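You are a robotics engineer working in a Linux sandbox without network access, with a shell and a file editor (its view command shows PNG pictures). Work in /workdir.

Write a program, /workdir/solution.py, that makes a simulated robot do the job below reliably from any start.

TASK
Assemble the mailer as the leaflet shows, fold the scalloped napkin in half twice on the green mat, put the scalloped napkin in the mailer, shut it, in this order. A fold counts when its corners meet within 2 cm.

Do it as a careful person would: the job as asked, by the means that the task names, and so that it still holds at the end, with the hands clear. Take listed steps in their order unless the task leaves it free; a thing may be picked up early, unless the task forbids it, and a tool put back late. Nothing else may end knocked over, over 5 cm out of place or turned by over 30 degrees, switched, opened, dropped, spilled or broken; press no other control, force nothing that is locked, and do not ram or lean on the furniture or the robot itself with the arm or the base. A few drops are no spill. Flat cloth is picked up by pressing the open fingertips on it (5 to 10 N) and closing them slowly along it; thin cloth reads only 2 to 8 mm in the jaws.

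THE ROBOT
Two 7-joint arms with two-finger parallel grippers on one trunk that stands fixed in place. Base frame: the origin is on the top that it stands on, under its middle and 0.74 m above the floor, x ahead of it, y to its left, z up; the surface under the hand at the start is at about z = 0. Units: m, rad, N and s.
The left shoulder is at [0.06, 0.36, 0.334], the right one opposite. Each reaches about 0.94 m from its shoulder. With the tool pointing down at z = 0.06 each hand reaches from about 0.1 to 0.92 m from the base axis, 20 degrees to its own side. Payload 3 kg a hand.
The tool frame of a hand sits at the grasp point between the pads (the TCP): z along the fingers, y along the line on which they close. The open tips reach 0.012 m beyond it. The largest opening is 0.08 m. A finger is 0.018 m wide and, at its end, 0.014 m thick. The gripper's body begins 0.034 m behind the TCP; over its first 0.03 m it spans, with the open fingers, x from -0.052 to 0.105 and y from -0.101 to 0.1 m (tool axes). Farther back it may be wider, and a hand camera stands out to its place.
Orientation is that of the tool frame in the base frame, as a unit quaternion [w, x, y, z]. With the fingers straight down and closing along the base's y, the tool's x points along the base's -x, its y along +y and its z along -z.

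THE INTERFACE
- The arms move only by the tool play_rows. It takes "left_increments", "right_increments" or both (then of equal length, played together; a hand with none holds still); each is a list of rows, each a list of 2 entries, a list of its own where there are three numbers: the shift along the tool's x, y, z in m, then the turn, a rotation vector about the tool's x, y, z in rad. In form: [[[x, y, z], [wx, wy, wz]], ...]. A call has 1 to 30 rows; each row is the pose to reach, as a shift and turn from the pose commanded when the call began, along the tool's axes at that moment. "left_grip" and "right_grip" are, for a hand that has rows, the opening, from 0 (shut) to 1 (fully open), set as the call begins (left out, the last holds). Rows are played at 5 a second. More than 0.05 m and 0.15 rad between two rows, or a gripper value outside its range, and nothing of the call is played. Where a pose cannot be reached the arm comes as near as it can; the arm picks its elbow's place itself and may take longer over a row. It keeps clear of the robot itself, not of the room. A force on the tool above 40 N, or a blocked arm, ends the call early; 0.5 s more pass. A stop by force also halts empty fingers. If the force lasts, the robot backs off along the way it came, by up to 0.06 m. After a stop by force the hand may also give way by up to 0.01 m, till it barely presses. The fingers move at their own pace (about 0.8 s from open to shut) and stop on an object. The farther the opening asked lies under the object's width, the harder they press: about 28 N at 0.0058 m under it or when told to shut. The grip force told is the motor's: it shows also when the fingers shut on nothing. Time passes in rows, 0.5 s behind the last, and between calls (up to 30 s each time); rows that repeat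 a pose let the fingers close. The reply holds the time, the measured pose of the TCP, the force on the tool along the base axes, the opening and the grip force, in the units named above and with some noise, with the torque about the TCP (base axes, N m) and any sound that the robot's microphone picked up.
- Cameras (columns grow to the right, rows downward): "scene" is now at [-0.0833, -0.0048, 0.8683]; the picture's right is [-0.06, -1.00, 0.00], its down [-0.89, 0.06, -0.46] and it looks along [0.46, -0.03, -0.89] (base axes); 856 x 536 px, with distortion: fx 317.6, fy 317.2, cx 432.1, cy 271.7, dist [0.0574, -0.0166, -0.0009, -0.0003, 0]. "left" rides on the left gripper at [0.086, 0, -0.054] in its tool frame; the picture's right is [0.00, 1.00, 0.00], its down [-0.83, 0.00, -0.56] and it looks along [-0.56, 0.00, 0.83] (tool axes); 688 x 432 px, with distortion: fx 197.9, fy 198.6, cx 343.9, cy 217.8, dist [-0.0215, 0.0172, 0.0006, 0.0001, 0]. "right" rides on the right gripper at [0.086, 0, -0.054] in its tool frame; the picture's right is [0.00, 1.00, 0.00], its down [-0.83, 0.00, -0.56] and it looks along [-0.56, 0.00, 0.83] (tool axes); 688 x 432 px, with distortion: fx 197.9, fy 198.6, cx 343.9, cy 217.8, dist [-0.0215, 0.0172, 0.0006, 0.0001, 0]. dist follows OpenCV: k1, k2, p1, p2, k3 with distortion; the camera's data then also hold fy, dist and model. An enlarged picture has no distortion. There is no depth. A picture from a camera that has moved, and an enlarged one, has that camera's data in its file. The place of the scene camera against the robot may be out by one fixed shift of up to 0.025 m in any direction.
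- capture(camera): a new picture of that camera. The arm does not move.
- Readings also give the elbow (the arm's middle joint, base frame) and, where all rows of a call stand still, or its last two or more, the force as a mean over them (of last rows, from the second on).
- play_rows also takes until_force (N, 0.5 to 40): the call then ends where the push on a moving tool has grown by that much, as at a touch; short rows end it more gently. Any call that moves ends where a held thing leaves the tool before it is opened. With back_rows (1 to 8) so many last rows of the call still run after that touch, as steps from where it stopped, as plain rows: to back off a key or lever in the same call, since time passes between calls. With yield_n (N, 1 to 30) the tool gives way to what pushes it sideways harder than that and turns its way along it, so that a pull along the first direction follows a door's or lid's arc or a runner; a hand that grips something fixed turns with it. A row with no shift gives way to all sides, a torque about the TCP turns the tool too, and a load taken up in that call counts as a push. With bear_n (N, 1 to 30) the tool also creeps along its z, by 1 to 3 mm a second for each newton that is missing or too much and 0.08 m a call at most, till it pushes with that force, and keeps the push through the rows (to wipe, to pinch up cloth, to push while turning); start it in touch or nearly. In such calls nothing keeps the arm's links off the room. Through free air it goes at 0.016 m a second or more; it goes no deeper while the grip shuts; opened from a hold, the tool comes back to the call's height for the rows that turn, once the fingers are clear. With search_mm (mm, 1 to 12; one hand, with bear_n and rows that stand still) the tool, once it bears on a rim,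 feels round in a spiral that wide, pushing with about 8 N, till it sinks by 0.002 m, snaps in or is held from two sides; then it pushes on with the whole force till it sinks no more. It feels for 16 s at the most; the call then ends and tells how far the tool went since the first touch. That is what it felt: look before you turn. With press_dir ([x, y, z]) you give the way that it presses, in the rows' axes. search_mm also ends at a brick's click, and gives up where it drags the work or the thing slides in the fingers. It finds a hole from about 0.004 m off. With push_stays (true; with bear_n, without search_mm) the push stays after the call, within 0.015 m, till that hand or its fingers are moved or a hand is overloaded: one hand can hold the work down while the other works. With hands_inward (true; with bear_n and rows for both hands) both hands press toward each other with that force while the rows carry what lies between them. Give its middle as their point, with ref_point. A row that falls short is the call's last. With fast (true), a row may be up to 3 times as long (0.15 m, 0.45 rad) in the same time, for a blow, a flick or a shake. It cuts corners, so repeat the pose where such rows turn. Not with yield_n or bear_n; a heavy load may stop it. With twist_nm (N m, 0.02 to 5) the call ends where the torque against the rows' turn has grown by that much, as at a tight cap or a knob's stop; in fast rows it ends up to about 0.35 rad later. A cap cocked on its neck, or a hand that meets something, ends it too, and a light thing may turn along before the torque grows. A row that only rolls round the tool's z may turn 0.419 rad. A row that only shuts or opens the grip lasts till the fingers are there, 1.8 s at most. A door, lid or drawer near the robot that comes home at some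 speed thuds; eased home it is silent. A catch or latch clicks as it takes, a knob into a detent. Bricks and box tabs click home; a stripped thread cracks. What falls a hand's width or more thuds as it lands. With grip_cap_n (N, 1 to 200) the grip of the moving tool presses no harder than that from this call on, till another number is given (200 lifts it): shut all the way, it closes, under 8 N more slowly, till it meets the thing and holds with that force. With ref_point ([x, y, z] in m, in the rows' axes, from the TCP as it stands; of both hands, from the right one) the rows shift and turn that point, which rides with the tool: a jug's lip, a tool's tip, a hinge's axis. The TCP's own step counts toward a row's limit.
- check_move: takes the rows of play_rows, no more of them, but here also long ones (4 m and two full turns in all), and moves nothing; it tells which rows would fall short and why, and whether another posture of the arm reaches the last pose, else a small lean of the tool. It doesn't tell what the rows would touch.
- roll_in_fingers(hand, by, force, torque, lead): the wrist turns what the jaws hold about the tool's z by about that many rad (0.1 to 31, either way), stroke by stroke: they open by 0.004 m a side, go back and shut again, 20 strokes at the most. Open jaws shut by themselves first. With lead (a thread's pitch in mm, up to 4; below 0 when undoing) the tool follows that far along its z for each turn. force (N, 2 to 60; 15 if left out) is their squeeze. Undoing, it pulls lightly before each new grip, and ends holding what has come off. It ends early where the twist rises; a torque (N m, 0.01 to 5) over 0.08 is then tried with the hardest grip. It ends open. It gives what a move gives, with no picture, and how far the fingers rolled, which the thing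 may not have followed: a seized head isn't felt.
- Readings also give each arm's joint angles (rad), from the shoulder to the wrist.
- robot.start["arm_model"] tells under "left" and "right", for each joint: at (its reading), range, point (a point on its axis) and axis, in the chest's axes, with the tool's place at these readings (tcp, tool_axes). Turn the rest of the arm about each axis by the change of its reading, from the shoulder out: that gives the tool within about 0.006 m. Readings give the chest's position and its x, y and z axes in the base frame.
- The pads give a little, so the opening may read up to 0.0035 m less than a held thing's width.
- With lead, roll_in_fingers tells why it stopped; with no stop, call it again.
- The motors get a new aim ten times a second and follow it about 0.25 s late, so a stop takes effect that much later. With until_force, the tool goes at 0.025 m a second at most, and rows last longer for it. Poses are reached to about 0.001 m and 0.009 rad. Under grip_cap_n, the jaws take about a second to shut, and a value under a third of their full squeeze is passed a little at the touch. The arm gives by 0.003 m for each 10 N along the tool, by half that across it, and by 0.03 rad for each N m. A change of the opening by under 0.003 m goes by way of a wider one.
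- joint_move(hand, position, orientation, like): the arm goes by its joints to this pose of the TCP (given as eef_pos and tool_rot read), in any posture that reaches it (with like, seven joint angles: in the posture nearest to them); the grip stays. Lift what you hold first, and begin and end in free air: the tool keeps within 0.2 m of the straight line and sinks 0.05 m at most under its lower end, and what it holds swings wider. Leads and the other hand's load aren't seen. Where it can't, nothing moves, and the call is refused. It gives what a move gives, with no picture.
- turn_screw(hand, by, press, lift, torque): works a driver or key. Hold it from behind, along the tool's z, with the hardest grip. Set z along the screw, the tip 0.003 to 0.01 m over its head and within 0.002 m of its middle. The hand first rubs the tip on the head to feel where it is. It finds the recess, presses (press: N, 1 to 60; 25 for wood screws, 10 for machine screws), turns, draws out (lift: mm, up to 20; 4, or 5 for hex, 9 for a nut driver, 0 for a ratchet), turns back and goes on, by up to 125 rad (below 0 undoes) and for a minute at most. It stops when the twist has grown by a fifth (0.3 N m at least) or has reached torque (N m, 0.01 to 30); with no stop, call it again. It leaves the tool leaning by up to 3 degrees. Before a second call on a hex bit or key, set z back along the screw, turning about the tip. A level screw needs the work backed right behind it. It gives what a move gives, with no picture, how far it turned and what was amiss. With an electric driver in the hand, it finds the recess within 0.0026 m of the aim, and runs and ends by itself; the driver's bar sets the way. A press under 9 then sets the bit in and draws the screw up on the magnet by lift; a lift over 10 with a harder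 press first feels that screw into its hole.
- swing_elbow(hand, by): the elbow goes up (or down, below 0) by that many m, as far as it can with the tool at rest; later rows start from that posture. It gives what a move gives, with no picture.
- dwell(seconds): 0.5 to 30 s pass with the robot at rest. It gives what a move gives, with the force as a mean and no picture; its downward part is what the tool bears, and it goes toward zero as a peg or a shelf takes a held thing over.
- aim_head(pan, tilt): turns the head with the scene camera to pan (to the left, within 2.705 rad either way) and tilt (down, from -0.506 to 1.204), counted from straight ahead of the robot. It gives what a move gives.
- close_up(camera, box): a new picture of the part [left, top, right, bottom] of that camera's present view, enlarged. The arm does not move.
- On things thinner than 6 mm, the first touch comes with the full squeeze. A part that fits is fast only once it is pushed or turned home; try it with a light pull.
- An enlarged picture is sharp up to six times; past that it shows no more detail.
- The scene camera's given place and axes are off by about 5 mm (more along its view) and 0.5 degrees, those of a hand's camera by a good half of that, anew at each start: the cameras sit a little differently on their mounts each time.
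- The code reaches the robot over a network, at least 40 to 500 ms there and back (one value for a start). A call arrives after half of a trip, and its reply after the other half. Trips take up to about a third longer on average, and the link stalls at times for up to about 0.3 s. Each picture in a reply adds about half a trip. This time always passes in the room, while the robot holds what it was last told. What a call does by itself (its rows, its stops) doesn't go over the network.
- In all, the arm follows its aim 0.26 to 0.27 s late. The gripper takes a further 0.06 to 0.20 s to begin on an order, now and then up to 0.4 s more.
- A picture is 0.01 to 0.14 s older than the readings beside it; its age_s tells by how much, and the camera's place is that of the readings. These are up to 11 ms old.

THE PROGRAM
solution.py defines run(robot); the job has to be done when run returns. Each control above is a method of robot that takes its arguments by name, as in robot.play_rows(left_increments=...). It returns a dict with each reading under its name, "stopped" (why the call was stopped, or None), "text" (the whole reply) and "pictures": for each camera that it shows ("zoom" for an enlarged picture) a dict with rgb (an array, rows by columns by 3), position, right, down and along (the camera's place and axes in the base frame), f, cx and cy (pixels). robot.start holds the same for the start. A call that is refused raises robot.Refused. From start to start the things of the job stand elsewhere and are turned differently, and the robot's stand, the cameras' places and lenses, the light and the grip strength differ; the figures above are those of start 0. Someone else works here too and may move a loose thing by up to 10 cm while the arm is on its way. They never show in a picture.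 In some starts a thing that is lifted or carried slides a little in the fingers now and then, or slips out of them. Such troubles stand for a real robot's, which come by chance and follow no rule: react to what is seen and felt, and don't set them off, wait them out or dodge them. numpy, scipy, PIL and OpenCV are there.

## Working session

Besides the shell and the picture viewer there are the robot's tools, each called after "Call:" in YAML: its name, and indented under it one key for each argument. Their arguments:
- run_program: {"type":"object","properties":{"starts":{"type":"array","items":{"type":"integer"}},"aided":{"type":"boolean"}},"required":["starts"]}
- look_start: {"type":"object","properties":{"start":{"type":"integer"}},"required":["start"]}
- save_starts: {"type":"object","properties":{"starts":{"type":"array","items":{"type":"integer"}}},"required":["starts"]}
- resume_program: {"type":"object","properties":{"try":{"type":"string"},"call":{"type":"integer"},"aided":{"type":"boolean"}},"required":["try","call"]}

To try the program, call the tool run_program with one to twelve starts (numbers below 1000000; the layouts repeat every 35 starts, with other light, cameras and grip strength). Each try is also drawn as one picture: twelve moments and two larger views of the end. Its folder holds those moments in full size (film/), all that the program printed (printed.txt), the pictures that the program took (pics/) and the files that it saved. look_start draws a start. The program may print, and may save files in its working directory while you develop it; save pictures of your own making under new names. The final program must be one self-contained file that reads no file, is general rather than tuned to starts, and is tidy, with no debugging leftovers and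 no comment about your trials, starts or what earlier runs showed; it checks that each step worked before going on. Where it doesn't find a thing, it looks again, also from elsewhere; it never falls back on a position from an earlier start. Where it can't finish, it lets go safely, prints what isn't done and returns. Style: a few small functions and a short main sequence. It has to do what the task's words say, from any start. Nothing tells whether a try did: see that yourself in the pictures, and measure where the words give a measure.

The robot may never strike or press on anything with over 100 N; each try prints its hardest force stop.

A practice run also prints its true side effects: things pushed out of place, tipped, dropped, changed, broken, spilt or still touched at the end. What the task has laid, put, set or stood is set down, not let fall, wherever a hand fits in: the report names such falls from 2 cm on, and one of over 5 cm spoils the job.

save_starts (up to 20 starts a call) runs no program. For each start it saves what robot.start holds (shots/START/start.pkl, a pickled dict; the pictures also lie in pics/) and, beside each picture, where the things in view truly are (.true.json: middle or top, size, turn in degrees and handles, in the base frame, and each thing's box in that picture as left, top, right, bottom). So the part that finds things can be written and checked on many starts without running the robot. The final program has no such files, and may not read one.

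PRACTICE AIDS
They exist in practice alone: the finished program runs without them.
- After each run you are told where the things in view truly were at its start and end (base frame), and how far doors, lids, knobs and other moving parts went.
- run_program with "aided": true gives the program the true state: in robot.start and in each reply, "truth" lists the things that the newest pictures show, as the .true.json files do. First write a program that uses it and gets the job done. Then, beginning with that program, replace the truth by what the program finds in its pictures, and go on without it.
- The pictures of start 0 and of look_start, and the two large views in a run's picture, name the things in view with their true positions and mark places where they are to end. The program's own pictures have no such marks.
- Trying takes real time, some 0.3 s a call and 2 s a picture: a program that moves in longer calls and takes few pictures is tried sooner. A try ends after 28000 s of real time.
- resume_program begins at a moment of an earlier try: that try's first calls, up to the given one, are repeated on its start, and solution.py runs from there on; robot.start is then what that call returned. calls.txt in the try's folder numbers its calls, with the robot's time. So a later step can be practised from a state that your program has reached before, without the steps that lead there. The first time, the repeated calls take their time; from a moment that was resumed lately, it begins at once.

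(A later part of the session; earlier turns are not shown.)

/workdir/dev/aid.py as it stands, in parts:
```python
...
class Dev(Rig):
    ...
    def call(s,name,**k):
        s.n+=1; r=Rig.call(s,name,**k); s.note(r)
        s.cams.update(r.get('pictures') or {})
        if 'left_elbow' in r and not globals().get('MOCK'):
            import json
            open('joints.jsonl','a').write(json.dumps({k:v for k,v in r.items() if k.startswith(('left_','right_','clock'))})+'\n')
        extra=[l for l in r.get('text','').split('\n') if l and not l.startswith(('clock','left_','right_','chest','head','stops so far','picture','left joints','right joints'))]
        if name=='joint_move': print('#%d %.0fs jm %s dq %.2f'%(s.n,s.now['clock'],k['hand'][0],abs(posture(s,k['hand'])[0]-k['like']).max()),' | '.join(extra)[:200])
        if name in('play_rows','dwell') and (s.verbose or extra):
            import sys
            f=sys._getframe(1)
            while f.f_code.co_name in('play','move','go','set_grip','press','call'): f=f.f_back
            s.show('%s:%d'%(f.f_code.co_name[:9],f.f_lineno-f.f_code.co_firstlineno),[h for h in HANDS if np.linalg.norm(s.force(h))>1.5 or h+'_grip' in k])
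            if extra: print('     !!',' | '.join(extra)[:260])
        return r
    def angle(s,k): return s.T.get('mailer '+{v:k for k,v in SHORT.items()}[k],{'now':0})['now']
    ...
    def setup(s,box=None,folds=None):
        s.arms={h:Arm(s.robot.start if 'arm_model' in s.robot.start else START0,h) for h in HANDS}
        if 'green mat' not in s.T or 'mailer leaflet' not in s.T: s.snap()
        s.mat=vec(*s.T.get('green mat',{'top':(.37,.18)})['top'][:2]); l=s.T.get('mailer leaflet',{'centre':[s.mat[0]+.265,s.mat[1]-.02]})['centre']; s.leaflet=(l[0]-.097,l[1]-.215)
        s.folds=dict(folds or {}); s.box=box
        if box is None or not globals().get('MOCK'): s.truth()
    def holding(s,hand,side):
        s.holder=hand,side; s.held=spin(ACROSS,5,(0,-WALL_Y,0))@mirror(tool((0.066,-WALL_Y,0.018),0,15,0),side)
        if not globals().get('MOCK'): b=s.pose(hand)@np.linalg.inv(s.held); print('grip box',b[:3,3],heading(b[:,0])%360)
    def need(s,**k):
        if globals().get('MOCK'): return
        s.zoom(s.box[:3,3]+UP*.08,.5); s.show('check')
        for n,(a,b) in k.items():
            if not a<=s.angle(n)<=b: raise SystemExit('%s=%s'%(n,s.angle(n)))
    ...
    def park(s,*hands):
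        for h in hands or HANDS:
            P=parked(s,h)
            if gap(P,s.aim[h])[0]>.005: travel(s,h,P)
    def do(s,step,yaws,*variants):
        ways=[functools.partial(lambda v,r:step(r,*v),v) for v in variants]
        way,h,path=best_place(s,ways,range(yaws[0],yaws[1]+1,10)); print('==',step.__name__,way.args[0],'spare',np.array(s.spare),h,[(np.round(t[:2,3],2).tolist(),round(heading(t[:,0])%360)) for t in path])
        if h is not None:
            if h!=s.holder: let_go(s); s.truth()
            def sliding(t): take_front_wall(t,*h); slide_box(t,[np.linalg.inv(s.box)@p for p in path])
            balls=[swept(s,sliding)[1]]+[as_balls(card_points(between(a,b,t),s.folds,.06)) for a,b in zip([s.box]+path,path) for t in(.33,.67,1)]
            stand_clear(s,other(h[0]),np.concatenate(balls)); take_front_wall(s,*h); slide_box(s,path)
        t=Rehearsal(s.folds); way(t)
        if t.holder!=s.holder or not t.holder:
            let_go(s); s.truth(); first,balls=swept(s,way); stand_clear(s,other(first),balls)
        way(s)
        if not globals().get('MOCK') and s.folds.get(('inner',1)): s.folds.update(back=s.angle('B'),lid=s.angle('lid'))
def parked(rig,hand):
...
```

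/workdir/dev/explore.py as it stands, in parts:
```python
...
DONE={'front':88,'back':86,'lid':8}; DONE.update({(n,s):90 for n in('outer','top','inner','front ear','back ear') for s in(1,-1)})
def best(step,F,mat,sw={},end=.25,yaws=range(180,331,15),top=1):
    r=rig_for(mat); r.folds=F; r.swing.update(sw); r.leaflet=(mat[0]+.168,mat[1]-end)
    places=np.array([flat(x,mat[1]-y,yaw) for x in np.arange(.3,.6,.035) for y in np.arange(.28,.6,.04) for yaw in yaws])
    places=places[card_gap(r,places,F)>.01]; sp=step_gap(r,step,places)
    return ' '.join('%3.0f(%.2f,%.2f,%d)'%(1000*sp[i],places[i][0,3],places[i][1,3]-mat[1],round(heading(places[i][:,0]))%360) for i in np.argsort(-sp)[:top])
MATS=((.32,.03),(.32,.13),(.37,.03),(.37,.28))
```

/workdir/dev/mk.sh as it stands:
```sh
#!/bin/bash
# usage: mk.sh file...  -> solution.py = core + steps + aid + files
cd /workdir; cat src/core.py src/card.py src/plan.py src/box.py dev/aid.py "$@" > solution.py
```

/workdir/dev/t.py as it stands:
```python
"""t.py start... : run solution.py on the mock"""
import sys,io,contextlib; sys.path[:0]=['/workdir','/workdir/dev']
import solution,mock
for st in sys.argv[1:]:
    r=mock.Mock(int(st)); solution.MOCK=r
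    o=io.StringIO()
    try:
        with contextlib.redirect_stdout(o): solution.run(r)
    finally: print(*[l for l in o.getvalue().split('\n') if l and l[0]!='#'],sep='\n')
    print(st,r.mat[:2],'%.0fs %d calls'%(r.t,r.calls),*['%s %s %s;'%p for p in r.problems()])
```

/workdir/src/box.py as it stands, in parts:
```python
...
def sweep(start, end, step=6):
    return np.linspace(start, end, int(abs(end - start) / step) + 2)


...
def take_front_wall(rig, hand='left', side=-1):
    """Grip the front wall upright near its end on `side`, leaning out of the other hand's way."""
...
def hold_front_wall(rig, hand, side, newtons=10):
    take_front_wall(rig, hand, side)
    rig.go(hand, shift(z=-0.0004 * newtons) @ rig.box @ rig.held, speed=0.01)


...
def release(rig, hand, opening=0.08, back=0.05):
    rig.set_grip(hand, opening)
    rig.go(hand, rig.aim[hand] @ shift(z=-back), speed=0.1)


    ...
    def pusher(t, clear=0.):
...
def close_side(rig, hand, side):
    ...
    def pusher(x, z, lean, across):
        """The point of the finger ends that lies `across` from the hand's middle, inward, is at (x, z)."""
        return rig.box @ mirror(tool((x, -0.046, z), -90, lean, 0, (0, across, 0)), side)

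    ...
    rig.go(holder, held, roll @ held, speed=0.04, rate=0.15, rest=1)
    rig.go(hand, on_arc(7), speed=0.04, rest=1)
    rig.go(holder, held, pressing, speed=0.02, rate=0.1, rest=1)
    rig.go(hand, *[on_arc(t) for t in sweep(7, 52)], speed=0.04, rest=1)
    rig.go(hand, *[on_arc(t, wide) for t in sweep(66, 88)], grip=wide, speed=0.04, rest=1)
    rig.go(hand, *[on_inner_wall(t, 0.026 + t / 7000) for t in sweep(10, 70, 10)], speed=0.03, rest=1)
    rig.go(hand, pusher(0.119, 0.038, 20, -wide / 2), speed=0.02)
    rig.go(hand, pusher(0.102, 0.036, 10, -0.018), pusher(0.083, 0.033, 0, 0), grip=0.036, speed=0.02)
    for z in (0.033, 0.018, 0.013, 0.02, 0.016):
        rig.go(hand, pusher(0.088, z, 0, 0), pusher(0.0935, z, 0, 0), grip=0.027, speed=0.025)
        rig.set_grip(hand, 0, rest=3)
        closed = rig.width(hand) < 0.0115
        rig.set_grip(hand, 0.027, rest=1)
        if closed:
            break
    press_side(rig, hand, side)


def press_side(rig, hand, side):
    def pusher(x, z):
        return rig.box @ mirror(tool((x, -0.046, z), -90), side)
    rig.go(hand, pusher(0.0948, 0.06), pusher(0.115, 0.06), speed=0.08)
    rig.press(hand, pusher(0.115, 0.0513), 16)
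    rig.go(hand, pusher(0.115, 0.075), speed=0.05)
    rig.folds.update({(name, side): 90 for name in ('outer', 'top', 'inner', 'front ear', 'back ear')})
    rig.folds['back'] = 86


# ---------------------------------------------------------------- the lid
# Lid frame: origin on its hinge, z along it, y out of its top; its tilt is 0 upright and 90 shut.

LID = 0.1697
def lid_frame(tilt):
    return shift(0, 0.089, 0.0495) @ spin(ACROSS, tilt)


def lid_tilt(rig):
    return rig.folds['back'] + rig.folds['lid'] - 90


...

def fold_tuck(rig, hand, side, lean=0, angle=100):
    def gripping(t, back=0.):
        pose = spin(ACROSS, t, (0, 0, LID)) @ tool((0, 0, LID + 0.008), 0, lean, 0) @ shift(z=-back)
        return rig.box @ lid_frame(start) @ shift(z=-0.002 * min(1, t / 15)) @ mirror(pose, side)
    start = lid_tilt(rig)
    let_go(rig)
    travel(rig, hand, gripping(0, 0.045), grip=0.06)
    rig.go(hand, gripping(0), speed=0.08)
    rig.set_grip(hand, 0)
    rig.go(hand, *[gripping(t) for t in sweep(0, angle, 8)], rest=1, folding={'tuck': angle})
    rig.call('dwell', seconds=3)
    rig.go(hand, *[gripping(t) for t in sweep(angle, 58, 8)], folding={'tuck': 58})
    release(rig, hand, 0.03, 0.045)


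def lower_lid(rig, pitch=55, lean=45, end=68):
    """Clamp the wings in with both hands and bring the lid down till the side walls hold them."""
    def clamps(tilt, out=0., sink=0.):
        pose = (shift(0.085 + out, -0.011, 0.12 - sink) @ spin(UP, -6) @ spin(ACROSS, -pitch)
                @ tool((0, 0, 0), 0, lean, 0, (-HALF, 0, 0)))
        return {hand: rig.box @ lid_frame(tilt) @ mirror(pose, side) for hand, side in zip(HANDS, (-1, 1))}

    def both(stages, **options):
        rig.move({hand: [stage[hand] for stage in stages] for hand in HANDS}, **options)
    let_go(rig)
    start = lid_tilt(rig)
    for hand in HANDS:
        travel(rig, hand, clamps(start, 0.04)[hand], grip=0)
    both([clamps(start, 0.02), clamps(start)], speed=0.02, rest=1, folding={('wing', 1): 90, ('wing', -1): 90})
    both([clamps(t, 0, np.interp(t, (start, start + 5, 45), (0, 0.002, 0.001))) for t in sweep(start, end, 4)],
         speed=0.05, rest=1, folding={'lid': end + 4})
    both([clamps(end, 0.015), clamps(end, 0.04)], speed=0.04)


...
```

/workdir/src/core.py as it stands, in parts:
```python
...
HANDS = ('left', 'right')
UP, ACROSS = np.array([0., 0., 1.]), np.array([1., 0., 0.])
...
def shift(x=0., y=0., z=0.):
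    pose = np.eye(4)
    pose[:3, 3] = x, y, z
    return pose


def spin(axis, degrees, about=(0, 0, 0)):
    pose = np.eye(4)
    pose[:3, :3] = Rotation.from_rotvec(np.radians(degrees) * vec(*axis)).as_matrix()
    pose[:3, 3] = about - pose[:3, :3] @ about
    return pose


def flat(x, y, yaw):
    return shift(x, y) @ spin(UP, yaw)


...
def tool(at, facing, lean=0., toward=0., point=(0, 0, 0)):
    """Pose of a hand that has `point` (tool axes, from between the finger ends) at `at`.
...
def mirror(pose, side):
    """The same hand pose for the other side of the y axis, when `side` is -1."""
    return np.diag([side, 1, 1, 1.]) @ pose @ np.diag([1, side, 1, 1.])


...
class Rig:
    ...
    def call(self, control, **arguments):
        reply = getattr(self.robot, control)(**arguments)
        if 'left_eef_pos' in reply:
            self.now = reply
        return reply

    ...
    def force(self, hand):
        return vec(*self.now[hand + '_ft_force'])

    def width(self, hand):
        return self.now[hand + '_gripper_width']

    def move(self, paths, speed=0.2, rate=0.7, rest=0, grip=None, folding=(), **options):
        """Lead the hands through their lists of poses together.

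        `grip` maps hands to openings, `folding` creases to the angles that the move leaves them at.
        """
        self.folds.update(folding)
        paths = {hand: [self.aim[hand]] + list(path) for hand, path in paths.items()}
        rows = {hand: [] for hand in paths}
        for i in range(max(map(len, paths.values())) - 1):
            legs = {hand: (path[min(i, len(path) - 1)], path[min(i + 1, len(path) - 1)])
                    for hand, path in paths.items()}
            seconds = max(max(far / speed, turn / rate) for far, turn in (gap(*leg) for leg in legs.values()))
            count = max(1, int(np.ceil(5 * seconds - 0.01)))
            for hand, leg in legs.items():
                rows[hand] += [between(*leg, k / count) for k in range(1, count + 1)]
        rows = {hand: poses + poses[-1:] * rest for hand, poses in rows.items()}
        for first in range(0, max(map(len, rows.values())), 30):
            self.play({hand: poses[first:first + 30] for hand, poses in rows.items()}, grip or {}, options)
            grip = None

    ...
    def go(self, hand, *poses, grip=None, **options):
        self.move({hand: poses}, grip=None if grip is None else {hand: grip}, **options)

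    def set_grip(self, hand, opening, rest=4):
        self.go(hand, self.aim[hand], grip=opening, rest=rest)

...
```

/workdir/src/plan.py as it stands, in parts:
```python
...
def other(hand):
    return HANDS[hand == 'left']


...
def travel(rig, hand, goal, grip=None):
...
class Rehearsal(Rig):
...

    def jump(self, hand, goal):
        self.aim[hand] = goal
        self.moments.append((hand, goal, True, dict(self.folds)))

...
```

View /workdir/runs/046_start12/film.png

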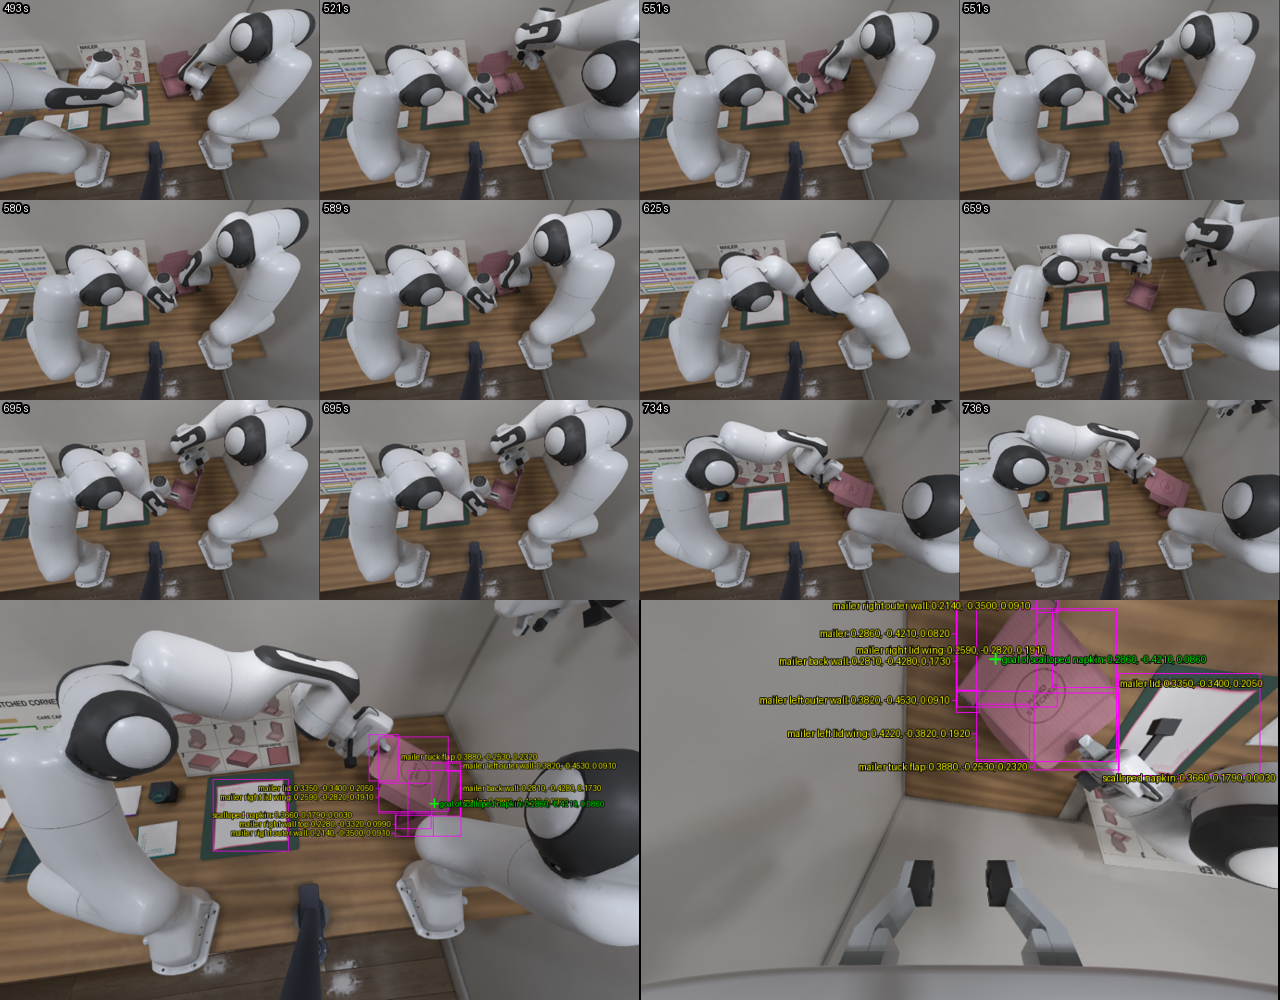

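```bash
cd /workdir
python3 - <<'E'
import re
s=open('src/box.py').read()
a=s.index("    for z in (0.033, 0.018, 0.013, 0.02, 0.016):"); b=s.index("# ---------------------------------------------------------------- the lid")
s=s[:a]+'''    for z in (0.033, 0.018, 0.013, 0.02, 0.016):
        rig.go(hand, pusher(0.088, z, 0, 0), pusher(0.0935, z, 0, 0), speed=0.025)
        rig.set_grip(hand, 0, rest=3)
        home = rig.width(hand) < 0.0115 and click_home(rig, hand)
        rig.go(hand, pusher(0.0935, z, 0, 0), grip=0.027, grip_cap_n=200, rest=2, speed=0.025)
        if home:
            break
    rig.go(hand, pusher(0.0935, 0.075, 0, 0), speed=0.1)
    rig.folds.update({(name, side): 90 for name in ('outer', 'top', 'inner', 'front ear', 'back ear')})
    rig.folds['back'] = 86


def click_home(rig, hand):
    """With a side wall pinched lightly, draw its inner layer down till the tabs are heard."""
    rig.go(hand, rig.aim[hand], grip=0, grip_cap_n=12, rest=2)
    for _ in range(3):
        if rig.heard('click') or rig.force(hand)[2] > 28:
            break
        rig.go(hand, shift(z=-0.004) @ rig.aim[hand], speed=0.01, rest=1)
    return rig.heard('click')


'''+s[b:]
a=s.index("def fold_tuck("); b=s.index("def lower_lid")
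s=s[:a]+'''def fold_tuck(rig, hand, side, lean=0, facing=0, angle=100):
    def gripping(t, back=0.):
        pose = spin(ACROSS, t, (0, 0, LID)) @ tool((0.03, 0, LID + 0.011), facing, lean, 0) @ shift(z=-back)
        return rig.box @ lid_frame(lid_tilt(rig)) @ mirror(pose, side)
    hold_front_wall(rig, other(hand), -side)
    travel(rig, hand, gripping(0, 0.045), grip=0.06)
    rig.go(hand, gripping(0), speed=0.08)
    rig.set_grip(hand, 0)
    rig.go(hand, *[gripping(t) for t in sweep(0, angle, 8)], rest=1, folding={'tuck': angle})
    rig.call('dwell', seconds=3)
    rig.go(hand, *[gripping(t) for t in sweep(angle, 58, 8)], folding={'tuck': 58})
    release(rig, hand, 0.03, 0.045)


'''+s[b:]
open('src/box.py','w').write(s)
s=open('src/core.py').read()
s=s.replace('''    def move(self, paths, speed''','''    def heard(self, sound):
        return any(line.startswith('heard') and sound in line for line in self.now['text'].splitlines())

    def move(self, paths, speed''')
open('src/core.py','w').write(s)
s=open('src/plan.py').read()
s=s.replace('''    def jump(self, hand, goal):''','''    def heard(self, sound):
        return True

    def jump(self, hand, goal):''')
open('src/plan.py','w').write(s)
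E
cat dev/explore.py; grep -n "text" dev/mock.py
```

```text
import os,sys,itertools,functools,time; sys.path[:0]=['/workdir','/workdir/dev']
from solution import *
class R: pass
def rig_for(mat):
    r=R(); r.arms={h:Arm(START0,h) for h in HANDS}; r.mat=vec(*mat); r.leaflet=(mat[0]+.168,mat[1]-.22); r.swing={"left":float(os.environ.get("SL",0)),"right":float(os.environ.get("SR",0))}; return r
def table(step,variants,folds,mats=((.32,.03),(.32,.28),(.37,.28),(.37,.13))):
    for mat in mats:
        r=rig_for(mat); r.folds=folds
        places=np.array([flat(x,mat[1]-y,yaw) for x in np.arange(.28,.56,.045) for y in np.arange(.3,.62,.05) for yaw in range(0,360,20)])
        places=places[card_gap(r,places,folds)>.01]
        out=[]
        for v in variants:
            sp=step_gap(r,lambda rig:step(rig,*v),places); i=sp.argmax()
            yaws=sorted({int(round(heading(p[:,0])))%360 for p in places[sp>.03]})
            out.append((sp[i],'%s %.0f (%.2f,%.2f,%d) %s'%(v,1000*sp[i],places[i][0,3],places[i][1,3]-mat[1],round(heading(places[i][:,0]))%360,yaws)))
        print(mat); [print('   ',o[1]) for o in sorted(out,reverse=True)[:3]]
if __name__=='__main__':
    P=itertools.product
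    F={'front':80,'back':80}; E=dict(F); E.update({(e,s):85 for e in('front ear','back ear') for s in(1,-1)})
    for name in sys.argv[1:]:
        print('==',name)
        if name=='back': table(crease_back_wall,list(P(('right',),(1,-1),(0,1,15,25))),{'front':48,'back':50})
        if name=='back32': table(crease_back_wall,list(P(('right',),(-1,1),(0,1,15,25))),{'front':48,'back':32})
        if name=='B': table(raise_back_wall,[()],{'front':48})
        if name=='F': table(raise_front_wall,[()],{})
        if name=='front': table(crease_front_wall,list(P(HANDS,(1,-1),(0,1,15))),{'front':48,'back':80})
        if name=='lears': table(fold_ears,list(P(HANDS,(-1,),(0,1,15))),F)
        if name=='rears': table(fold_ears,list(P(HANDS,(1,),(0,1,15))),F)
        if name=='lside': table(close_side,list(P(HANDS,(-1,),(90,-90))),E)
        if name=='rside': table(close_side,list(P(HANDS,(1,),(90,-90))),E)
def why(step,v,folds,mat,x,y,yaw):
    rig=rig_for(mat); rig.folds=folds; places=flat(x,mat[1]+y,yaw)[None]
    trial=Rehearsal(folds); step(trial,*v); q={}; balls={}; W={'card':card_gap(rig,places,folds)[0]}
    def log(k,val,i):
        if val<W.get(k,(9,))[0] if k!='card' else 0: W[k]=(val,i)
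    for i,(hand,pose,afresh,f) in enumerate(trial.moments):
        arm,goals=rig.arms[hand],places@pose; h=hand[0]
        q[hand],miss=arm.solve(arm.reach(goals,rig.swing[hand]) if afresh else q[hand],goals,5); b=balls[hand]=arm.balls(q[hand])
        if miss[0]>.004: log(h+'miss',-miss[0],i)
        m=np.minimum(q[hand]-arm.low,arm.high-q[hand])[0]; log(h+'j%d'%(m.argmin()+1),.4*m.min()-.01,i)
        log(h+'self',apart(b[:,19:],b[:,:5])[0],i); log(h+'room',room_gap(rig,b[:,8:])[0],i)
        [log(k[0]+'lid',apart(c[:,8:21],as_balls(card_points(places[0],f,.1)))[0]+.02,i) for k,c in balls.items()]
        if len(balls)==2: log('arms',apart(balls['left'][:,8:],balls['right'])[0]+.015,i)
    print(mat,v,(x,y,yaw),'card %.0f'%(1000*W.pop('card')),*['%s %.0f@%d'%(k,1000*w[0],w[1]) for k,w in sorted(W.items(),key=lambda kw:kw[1][0]) if w[0]<.05],'of',len(trial.moments))
NAMES=['col']*4+['upper']*4+['elbow']*2+['bulge']*3+['fore']*6+['j6']*2+['wrist']*4+['cam']+['body']*10+['fing']*2
def detail(step,folds,mat,x,y,yaw,swing={}):
    rig=rig_for(mat); rig.swing.update(swing); rig.folds=folds; places=flat(x,mat[1]+y,yaw)[None]
    trial=Rehearsal(folds); step(trial); q={}; balls={}
    for i,(hand,pose,afresh,f) in enumerate(trial.moments):
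        arm,goals=rig.arms[hand],places@pose
        q[hand],miss=arm.solve(arm.reach(goals,rig.swing[hand]) if afresh else q[hand],goals,5); b=balls[hand]=arm.balls(q[hand])[0]
        C=card_points(places[0],f,.06); D=np.linalg.norm(b[:-2,None,:3]-C,axis=2)-b[:-2,None,3]; k,j=np.unravel_index(D.argmin(),D.shape)
        R=room_gap(rig,b[8:,None]); m=np.minimum(q[hand]-arm.low,arm.high-q[hand])[0]
        s='%d %s tip%s miss %.0f j%d %.2f lid %s %.0f room %s %.0f'%(i,hand[0],np.round(apply(pose,(0,0,TIP))*1000).astype(int),1000*miss[0],m.argmin()+1,m.min(),NAMES[k],1000*D.min(),NAMES[8+R.argmin()],1000*R.min())
        if len(balls)==2:
            a,b=balls['left'][8:],balls['right']; D=np.linalg.norm(a[:,None,:3]-b[None,:,:3],axis=2)-a[:,None,3]-b[None,:,3]; k,j=np.unravel_index(D.argmin(),D.shape); s+=' arms %s/%s %.0f'%(NAMES[8+k],NAMES[j],1000*D.min())
        print(s)
DONE={'front':88,'back':86,'lid':8}; DONE.update({(n,s):90 for n in('outer','top','inner','front ear','back ear') for s in(1,-1)})
def best(step,F,mat,sw={},end=.25,yaws=range(180,331,15),top=1):
    r=rig_for(mat); r.folds=F; r.swing.update(sw); r.leaflet=(mat[0]+.168,mat[1]-end)
    places=np.array([flat(x,mat[1]-y,yaw) for x in np.arange(.3,.6,.035) for y in np.arange(.28,.6,.04) for yaw in yaws])
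    places=places[card_gap(r,places,F)>.01]; sp=step_gap(r,step,places)
    return ' '.join('%3.0f(%.2f,%.2f,%d)'%(1000*sp[i],places[i][0,3],places[i][1,3]-mat[1],round(heading(places[i][:,0]))%360) for i in np.argsort(-sp)[:top])
MATS=((.32,.03),(.32,.13),(.37,.03),(.37,.28))
49:        r={'clock':s.t,'stopped':None,'text':'','pictures':{}}
```

```bash
cd /workdir; sed -i "s/'text':''/'text':'heard: click'/" dev/mock.py; dev/mk.sh dev/f6.py; cat > /tmp/e.py <<'E'
import sys; sys.path[:0]=['/workdir','/workdir/dev']
from explore import *
F=dict(DONE); F.update({('wing',1):60,('wing',-1):60})
for v in itertools.product(HANDS,(1,-1),((0,0),(10,0),(15,180))):
    print(v,*[best(lambda r:fold_tuck(r,v[0],v[1],*v[2]),F,m,yaws=range(0,360,20)) for m in MATS[::3]+MATS[2:3]],flush=True)
E
time python3 /tmp/e.py
```

```text
('left', 1, (0, 0)) -33(0.40,-0.28,80)  20(0.40,-0.28,60) -33(0.40,-0.28,80)
('left', 1, (10, 0)) -14(0.30,-0.28,100)  23(0.37,-0.28,60) -14(0.30,-0.28,100)
('left', 1, (15, 180)) -31(0.30,-0.44,80)  30(0.37,-0.28,20) -31(0.30,-0.44,80)
('left', -1, (0, 0)) -27(0.47,-0.28,200)  40(0.40,-0.28,260) -27(0.47,-0.28,200)
('left', -1, (10, 0))  -5(0.40,-0.28,300)  -2(0.58,-0.28,300)  -5(0.40,-0.28,300)
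('left', -1, (15, 180)) -14(0.54,-0.36,280)  44(0.47,-0.36,220)  -3(0.58,-0.32,280)
('right', 1, (0, 0))   1(0.47,-0.32,240)  47(0.33,-0.32,280)   7(0.51,-0.36,240)
('right', 1, (10, 0))  11(0.37,-0.32,340)  17(0.51,-0.48,240)  11(0.37,-0.32,340)
('right', 1, (15, 180))  49(0.47,-0.52,260)  49(0.47,-0.40,300)  49(0.47,-0.52,260)
('right', -1, (0, 0))  10(0.40,-0.40,100)  21(0.47,-0.44,80)  12(0.40,-0.40,100)
('right', -1, (10, 0))  45(0.37,-0.48,100)  48(0.40,-0.56,120)  46(0.40,-0.44,100)
('right', -1, (15, 180))  50(0.33,-0.52,100)  49(0.33,-0.56,160)  50(0.33,-0.52,100)
real	0m51.906s
user	0m49.548s
sys	0m2.323s
```

```bash
cd /workdir; cat > dev/f7.py <<'E'
@guarded
def run(robot):
    F={'front':85,'back':86,'lid':8,('wing',1):60,('wing',-1):60}; F.update({(n,s):90 for n in('outer','top','inner','front ear','back ear') for s in(1,-1)})
    r=Dev(robot); r.setup(flat(.402,-.228,151),F); 
    if globals().get('MOCK'): take_front_wall(r,'left',1)
    r.holding('left',1)
    if not globals().get('MOCK'): r.folds.update(back=r.angle('B'),lid=r.angle('lid'))
    r.do(fold_tuck,(100,200),('right',-1,15,180),('right',-1,10,0)); r.need(tk=(45,100))
    r.do(shut_lid,(260,280),(55,1),(55,-1),(65,1))
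    r.park(); r.need()
E
dev/mk.sh dev/f7.py; timeout 500 python3 dev/t.py 12 2>&1 | tail -5
```

```text
     !! heard: click
     !! heard: click
     !! heard: click
     !! heard: click
12 [0.37 0.18] 136s 62 calls travel:7 l reach -0.041; fold_tuck:8 arms wrist/bulge 0.016; fold_tuck:10 arms wrist/bulge 0.016; travel:7 l joint6 0.02; travel:7 l joint5 0.02; travel:10 l joint4 0.048; tuck_in:14 arms wrist/bulge 0.02; let_up:2 arms wrist/bulge 0.019;
```

Call:
resume_program:
  try: "046_start12"
  call: 291
  aided: true

```text
start 12: the program ran to its end; ended at 719 s after 8 calls; force stops 2, the hardest at 41 N; side effects: post box front is still touched; picture: runs/047_start12/film.png
truly, at the start (base frame, m): mailer middle [0.408, -0.252, 0.002], turned 174.0 degrees; scalloped napkin middle [0.366, 0.179, 0.003], its own corners [[0.237, 0.301, 0.004], [0.243, 0.056, 0.004], [0.49, 0.061, 0.004], [0.484, 0.305, 0.004]], 100% lying open; green mat top [0.37, 0.18, 0.003], turned -90.0 degrees; mailer inside top [0.408, -0.256, 0.003], turned 174.0 degrees; mailer leaflet middle [0.639, 0.206, 0.133], turned -88.0 degrees; mailer left outer wall middle [0.53, -0.265, 0.002], turned to 0.0 degrees (shut 90.0, open 0.0); mailer back wall middle [0.396, -0.362, 0.002], turned to -0.0 degrees (shut 90.0, open 0.0); mailer left wall top middle [0.557, -0.269, 0.002], turned to 0.0 degrees (shut 90.0, open 0.0); mailer front wall middle [0.421, -0.142, 0.002], turned to 0.0 degrees (shut 90.0, open 0.0); mailer left back ear middle [0.529, -0.375, 0.002], turned to 0.0 degrees (shut 90.0, open 0.0); mailer left inner wall middle [0.584, -0.271, 0.002], turned to 0.0 degrees (shut 90.0, open 0.0); mailer left front ear middle [0.553,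 -0.158, 0.002], turned to -0.0 degrees (shut 90.0, open 0.0); mailer right outer wall middle [0.287, -0.238, 0.002], turned to 0.0 degrees (shut 90.0, open 0.0); mailer right wall top middle [0.259, -0.235, 0.002], turned to 0.0 degrees (shut 90.0, open 0.0); mailer right back ear middle [0.263, -0.346, 0.002], turned to 0.0 degrees (shut 90.0, open 0.0); mailer right front ear middle [0.287, -0.128, 0.002], turned to -0.0 degrees (shut 90.0, open 0.0)
truly, at the end (base frame, m): mailer middle [0.371, -0.109, 0.002], turned -160.0 degrees; scalloped napkin middle [0.366, 0.179, 0.003], its own corners [[0.237, 0.301, 0.004], [0.243, 0.056, 0.004], [0.49, 0.061, 0.004], [0.484, 0.305, 0.004]], 100% lying open; mailer inside top [0.373, -0.113, 0.003], turned -160.0 degrees; mailer right front ear middle [0.265, -0.095, 0.028], turned to 89.6 degrees (shut 90.0, open 0.0); mailer front wall middle [0.341, -0.026, 0.025], turned to 84.9 degrees (shut 90.0, open 0.0); mailer right inner wall middle [0.286, -0.141, 0.027], turned to 99.7 degrees (shut 90.0, open 0.0); mailer right outer wall middle [0.279, -0.143, 0.026], turned to 89.5 degrees (shut 90.0, open 0.0); mailer right wall top middle [0.282, -0.142, 0.05], turned to 79.3 degrees (shut 90.0, open 0.0); mailer right back ear middle [0.3, -0.189, 0.028], turned to 89.6 degrees (shut 90.0, open 0.0); mailer left front ear middle [0.443, -0.029, 0.028], turned to 89.6 degrees (shut 90.0, open 0.0); mailer left inner wall middle [0.457, -0.077, 0.027], turned to 97.8 degrees (shut 90.0, open 0.0); mailer left wall top middle [0.461, -0.076, 0.05], turned to 81.2 degrees (shut 90.0, open 0.0); mailer back wall middle [0.402, -0.192, 0.026], turned to 85.0 degrees (shut 90.0, open 0.0); mailer left outer wall middle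 [0.464, -0.075, 0.026], turned to 89.4 degrees (shut 90.0, open 0.0); mailer right lid wing middle [0.311, -0.219, 0.141], turned to 60.9 degrees (shut 90.0, open 0.0); mailer lid middle [0.405, -0.2, 0.134], turned to 0.6 degrees (shut 90.0, open 0.0)
truly, parts that move: mailer left outer wall turns from 90 (shut) to 0 (open) degrees: 0 at the start, 0 to 89.5 on the way, 89.4 at the end; mailer back wall turns from 90 (shut) to 0 (open) degrees: -0 at the start, -0 to 86 on the way, 85 at the end; mailer left wall top turns from 90 (shut) to 0 (open) degrees: 0 at the start, 0 to 81.2 on the way, 81.2 at the end; mailer front wall turns from 90 (shut) to 0 (open) degrees: 0 at the start, 0 to 85 on the way, 84.9 at the end; mailer left back ear turns from 90 (shut) to 0 (open) degrees: 0 at the start, 0 to 0 on the way, 0 at the end; mailer left inner wall turns from 90 (shut) to 0 (open) degrees: 0 at the start, 0 to 97.9 on the way, 97.8 at the end; mailer left front ear turns from 90 (shut) to 0 (open) degrees: -0 at the start, -0 to 89.8 on the way, 89.6 at the end; mailer right outer wall turns from 90 (shut) to 0 (open) degrees: 0 at the start, 0 to 90.3 on the way, 89.5 at the end
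grip box [ 0.401  -0.2292  0.0004] 150.0751927952592
== fold_tuck ('right', -1, 15, 180) spare [-0.178  -0.0162] ('left', 1) [([0.37, -0.11], 200)]
#2 707s slide_box:2 M=(358,-124,2,-168,0) F=85 lfe=90 rfe=90 rbe=90 lt=81 li=98 ro=90 rt=79 ri=100 lw=56 L[-3,-2,1] w4 R[2,0,1] w30
#3 708s hold_fron:2 L[-5,3,12] w4 R[3,0,1] w30
#4 710s travel:7 L[-5,3,13] w4 R[3,0,1] w60
#5 714s jm r dq 0.02 
#6 716s travel:10 M=(370,-110,2,-160,0) B=85 lo=89 rw=61 L[0,0,9] w2 R[2,14,31] w60
     !! the right wrist leant on something, up to 9 N
     route spare right -0.016 [ 0.5223 -0.3973  0.0873]
#7 717s fold_tuck:6 M=(370,-109,2,-160,0) R[2,0,2] w60
     !! stopped in row 3 (right hand): the force on the tool passed its limit at 41 N (the readings are from after the stop); the commanded pose is now the measured one
#8 719s fold_tuck:6 M=(371,-109,2,-160,0) L[0,0,3] w2
     !! stopped in row 3 (right hand): the force on the tool passed its limit at 40 N (the readings are from after the stop); the commanded pose is now the measured one
FAILED a move was stopped: stopped in row 3 (right hand): the force on the tool passed its limit at 40 N (the readings are from after the stop); the commanded pose is now the measured one
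```

```bash
cd /workdir; sed -i '/r.folds.update(back=r.angle/d' dev/f7.py; python3 - <<'E'
s=open('dev/aid.py').read()
s=s.replace("if not globals().get('MOCK') and s.folds.get(('inner',1)): s.folds.update(back=s.angle('B'),lid=s.angle('lid'))","if not globals().get('MOCK') and s.folds.get(('inner',1)): s.folds.update({n:s.angle(k) for n,k in(('back','B'),('lid','lid')) if s.angle(k)})")
s=s.replace("'stops so far',","'stops so far',*(['heard'] if globals().get('MOCK') else []),")
open('dev/aid.py','w').write(s)
E
dev/mk.sh dev/f7.py; timeout 500 python3 dev/t.py 12 2>&1 | tail -5
```

```text
== fold_tuck ('right', -1, 15, 180) spare [0.0375] None []
== shut_lid (65, 1) spare [-0.6142  0.04  ] ('left', -1) [([0.34, -0.11], 280)]
12 [0.37 0.18] 136s 62 calls travel:7 l reach -0.041; fold_tuck:8 arms wrist/bulge 0.016; fold_tuck:10 arms wrist/bulge 0.016; travel:7 l joint6 0.02; travel:7 l joint5 0.02; travel:10 l joint4 0.048; tuck_in:14 arms wrist/bulge 0.02; let_up:2 arms wrist/bulge 0.019;
```

Call:
resume_program:
  try: "046_start12"
  call: 291
  aided: true

```text
start 12: the program ran to its end; ended at 809 s after 45 calls; force stops 2, the hardest at 44 N; side effects: post box right side is still touched; picture: runs/048_start12/film.png
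truly, at the start (base frame, m): mailer middle [0.408, -0.252, 0.002], turned 174.0 degrees; scalloped napkin middle [0.366, 0.179, 0.003], its own corners [[0.237, 0.301, 0.004], [0.243, 0.056, 0.004], [0.49, 0.061, 0.004], [0.484, 0.305, 0.004]], 100% lying open; green mat top [0.37, 0.18, 0.003], turned -90.0 degrees; mailer inside top [0.408, -0.256, 0.003], turned 174.0 degrees; mailer leaflet middle [0.639, 0.206, 0.133], turned -88.0 degrees; mailer left outer wall middle [0.53, -0.265, 0.002], turned to 0.0 degrees (shut 90.0, open 0.0); mailer back wall middle [0.396, -0.362, 0.002], turned to -0.0 degrees (shut 90.0, open 0.0); mailer left wall top middle [0.557, -0.269, 0.002], turned to 0.0 degrees (shut 90.0, open 0.0); mailer front wall middle [0.421, -0.142, 0.002], turned to 0.0 degrees (shut 90.0, open 0.0); mailer left back ear middle [0.529, -0.375, 0.002], turned to 0.0 degrees (shut 90.0, open 0.0); mailer left inner wall middle [0.584, -0.271, 0.002], turned to 0.0 degrees (shut 90.0, open 0.0); mailer left front ear middle [0.553, -0.158, 0.002], turned to -0.0 degrees (shut 90.0, open 0.0); mailer right outer wall middle [0.287, -0.238, 0.002], turned to 0.0 degrees (shut 90.0, open 0.0); mailer right wall top middle [0.259, -0.235, 0.002], turned to 0.0 degrees (shut 90.0, open 0.0); mailer right back ear middle [0.263, -0.346, 0.002], turned to 0.0 degrees (shut 90.0, open 0.0); mailer right front ear middle [0.287, -0.128, 0.002], turned to -0.0 degrees (shut 90.0, open 0.0)
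truly, at the end (base frame, m): mailer middle [0.339, -0.104, 0.002], turned -70.0 degrees; scalloped napkin middle [0.366, 0.179, 0.003], its own corners [[0.237, 0.301, 0.004], [0.243, 0.056, 0.004], [0.49, 0.061, 0.004], [0.484, 0.305, 0.004]], 100% lying open; green mat top [0.37, 0.18, 0.003], turned -90.0 degrees; mailer inside top [0.342, -0.103, 0.003], turned -70.0 degrees; mailer left wall top middle [0.305, -0.015, 0.05], turned to 81.2 degrees (shut 90.0, open 0.0); mailer left lid wing middle [0.334, -0.004, 0.121], turned to 59.4 degrees (shut 90.0, open 0.0); mailer left outer wall middle [0.304, -0.012, 0.026], turned to 89.5 degrees (shut 90.0, open 0.0); mailer left inner wall middle [0.307, -0.019, 0.027], turned to 97.8 degrees (shut 90.0, open 0.0); mailer left front ear middle [0.259, -0.033, 0.028], turned to 89.8 degrees (shut 90.0, open 0.0); mailer back wall middle [0.42, -0.074, 0.026], turned to 88.0 degrees (shut 90.0, open 0.0); mailer right back ear middle [0.417, -0.177, 0.026], turned to 89.7 degrees (shut 90.0, open 0.0); mailer left back ear middle [0.351, 0.002, 0.026], turned to 89.7 degrees (shut 90.0, open 0.0); mailer lid middle [0.383, -0.088, 0.124], turned to 30.9 degrees (shut 90.0, open 0.0); mailer right lid wing middle [0.401, -0.183, 0.121], turned to 61.3 degrees (shut 90.0, open 0.0); mailer right wall top middle [0.372, -0.194, 0.05], turned to 80.9 degrees (shut 90.0, open 0.0); mailer right inner wall middle [0.371, -0.19, 0.027], turned to 98.2 degrees (shut 90.0, open 0.0)
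truly, parts that move: mailer left outer wall turns from 90 (shut) to 0 (open) degrees: 0 at the start, 0 to 89.5 on the way, 89.5 at the end; mailer back wall turns from 90 (shut) to 0 (open) degrees: -0 at the start, -0 to 88 on the way, 88 at the end; mailer left wall top turns from 90 (shut) to 0 (open) degrees: 0 at the start, 0 to 81.2 on the way, 81.2 at the end; mailer front wall turns from 90 (shut) to 0 (open) degrees: 0 at the start, 0 to 84.9 on the way, 84.9 at the end; mailer left back ear turns from 90 (shut) to 0 (open) degrees: 0 at the start, 0 to 89.7 on the way, 89.7 at the end; mailer left inner wall turns from 90 (shut) to 0 (open) degrees: 0 at the start, 0 to 97.9 on the way, 97.8 at the end; mailer left front ear turns from 90 (shut) to 0 (open) degrees: -0 at the start, -0 to 89.8 on the way, 89.8 at the end; mailer right outer wall turns from 90 (shut) to 0 (open) degrees: 0 at the start, 0 to 89.5 on the way, 89.5 at the end
-1, 15, 180) spare [0.0283 0.04  ] ('left', 1) [([0.37, -0.23], 150)]
#2 707s jm r dq 0.02 
#3 708s travel:10 M=(401,-229,2,150,0) F=85 B=86 lfe=90 rfe=90 rbe=90 lo=90 lt=81 li=98 ro=90 rt=79 ri=100 lid=9 lw=60 L[1,-1,6] w3
#4 711s slide_box:2 M=(371,-230,2,150,0) rw=61 L[0,2,8] w3
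#5 712s hold_fron:2 L[0,5,17] w3
#6 714s travel:7 L[0,4,15] w3 R[0,0,0] w60
#7 716s jm r dq 0.01 
#8 718s travel:10 L[0,3,16] w3 R[-1,1,1] w60
#9 719s fold_tuck:6 L[0,2,15] w3
#10 722s fold_tuck:7 L[1,3,16] w3 R[0,0,1] w3
#11 726s fold_tuck:8 M=(371,-231,2,150,0) tk=99 L[0,1,15] w3 R[-1,2,0] w3
#12 730s fold_tuck:9 L[0,1,15] w3 R[0,0,2] w3
#13 732s fold_tuck:10 M=(370,-231,2,150,0) tk=57 L[0,1,15] w3
#14 734s release:1 M=(371,-231,2,150,0) L[1,-1,13] w3 R[0,0,1] w30
#15 736s release:2 L[3,-1,14] w3
#16 736s check
== shut_lid (65, 1) spare [-0.4091  0.0382] ('left', -1) [([0.34, -0.14], 280)]
#17 740s let_go:3 M=(370,-230,2,150,0) L[1,-2,6] w3
#18 744s release:1 L[0,0,-1] w30
#19 745s release:2
#20 747s travel:7
#21 750s jm r dq 0.01 
#22 751s travel:10
#23 753s travel:7 L[0,0,0] w50
#24 759s jm l dq 0.06 
#25 760s travel:10 lbe=90 L[0,-1,0] w50
#26 762s take_fron:9
#27 764s take_fron:13 M=(369,-230,2,150,0) L[0,0,0] w3
#28 771s slide_box:2 M=(340,-139,2,-80,0)
#29 772s let_go:3 M=(339,-139,2,-80,0)
#30 774s release:1 M=(340,-139,2,-80,0) L[1,0,0] w30
#31 776s release:2
#32 778s travel:7 L[-1,-1,0] w0
#33 783s jm l dq 0.01 
#34 784s travel:10 L[0,-1,0] w0
#35 786s travel:7 R[0,0,0] w0
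#36 789s jm r dq 0.02 
#37 790s travel:10 R[0,0,0] w0
#38 793s both:1 M=(341,-138,2,-81,0) lid=7 lw=97 rw=97 L[-1,4,0] w0 R[0,-6,-1] w0
#39 798s both:1 M=(337,-141,2,-81,0) L[-2,3,0] w0 R[2,-3,2] w0
#40 800s both:1 M=(336,-141,2,-81,0) lw=60 rw=61
#41 802s travel:7 R[0,0,0] w80
#42 804s jm r dq 0.01 
#43 806s travel:10 M=(338,-104,2,-70,0) B=88 lid=32 R[-1,1,4] w80
     !! stopped in row 3 (right hand): the force on the tool passed its limit at 40 N (the readings are from after the stop); the commanded pose is now the measured one
#44 807s travel:10 M=(338,-104,2,-69,1) R[0,0,11] w80
#45 809s travel:10 M=(339,-104,2,-70,0) rt=81 ri=98 R[-1,0,3] w80
     !! stopped in row 2 (right hand): the force on the tool passed its limit at 44 N (the readings are from after the stop); the commanded pose is now the measured one
FAILED a move was stopped: stopped in row 2 (right hand): the force on the tool passed its limit at 44 N (the readings are from after the stop); the commanded pose is now the measured one
```

```bash
cd /workdir; ls runs/048_start12 runs/048_start12/film; cat dev/m.py; sed -n '305,340p' runs/048_start12/calls.txt | tr '\n' ';'
```

```text
runs/048_start12:
calls.txt
film
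film.png
joints.jsonl
pics
printed.txt
solution.py

runs/048_start12/film:
00_697s.png
01_697s.png
02_698s.png
03_698s.png
04_698s.png
05_736s.png
06_736s.png
07_776s.png
08_776s.png
09_776s.png
10_809s.png
11_809s.png
import sys,glob,re,os
from PIL import Image,ImageDraw
# m.py [run-number] cols width pattern... -> /tmp/a.png
a=sys.argv[1:]
runs=sorted(glob.glob('/workdir/runs/*'),key=lambda d:int(os.path.basename(d).split('_')[0]))
d=runs[-1]
if a[0].startswith('r'):
    d=[r for r in runs if int(os.path.basename(r).split('_')[0])==int(a[0][1:])][0]; a=a[1:]
cols,w=int(a[0]),int(a[1]); fs=[]
for p in a[2:]:
    fs+=sorted(glob.glob(f'{d}/{p}' if '/' in p or p.endswith('.png') else f'{d}/pics/*{p}*.png'))
ims=[Image.open(f).convert('RGB') for f in fs]
ims=[i.resize((w,int(i.height*w/i.width)),Image.LANCZOS) for i in ims]
h=max(i.height for i in ims); W=Image.new('RGB',(cols*w,h*((len(ims)+cols-1)//cols)))
for k,(i,f) in enumerate(zip(ims,fs)):
    i=i.point(lambda v:255*(v/255)**0.75); ImageDraw.Draw(i).text((3,3),os.path.basename(f),fill=(255,255,0)); W.paste(i,((k%cols)*w,(k//cols)*h))
W.save('/tmp/a.png'); print(d,len(fs))
305 734.3 s play_rows;306 735.8 s play_rows;307 736.3 s close_up;308 740.5 s play_rows;309 743.5 s play_rows;310 745.0 s play_rows;311 746.9 s play_rows;312 750.3 s joint_move;313 751.4 s play_rows;314 753.3 s play_rows;315 759.2 s joint_move;316 760.4 s play_rows;317 761.9 s play_rows;318 764.3 s play_rows;319 770.6 s play_rows;320 771.7 s play_rows;321 774.1 s play_rows;322 775.7 s play_rows;323 778.5 s play_rows;324 782.8 s joint_move;325 784.0 s play_rows;326 786.0 s play_rows;327 788.7 s joint_move;328 789.8 s play_rows;329 792.9 s play_rows;330 797.6 s play_rows;331 799.7 s play_rows;332 801.9 s play_rows;333 804.2 s joint_move;334 805.8 s play_rows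;335 807.2 s play_rows;336 808.8 s play_rows;
```

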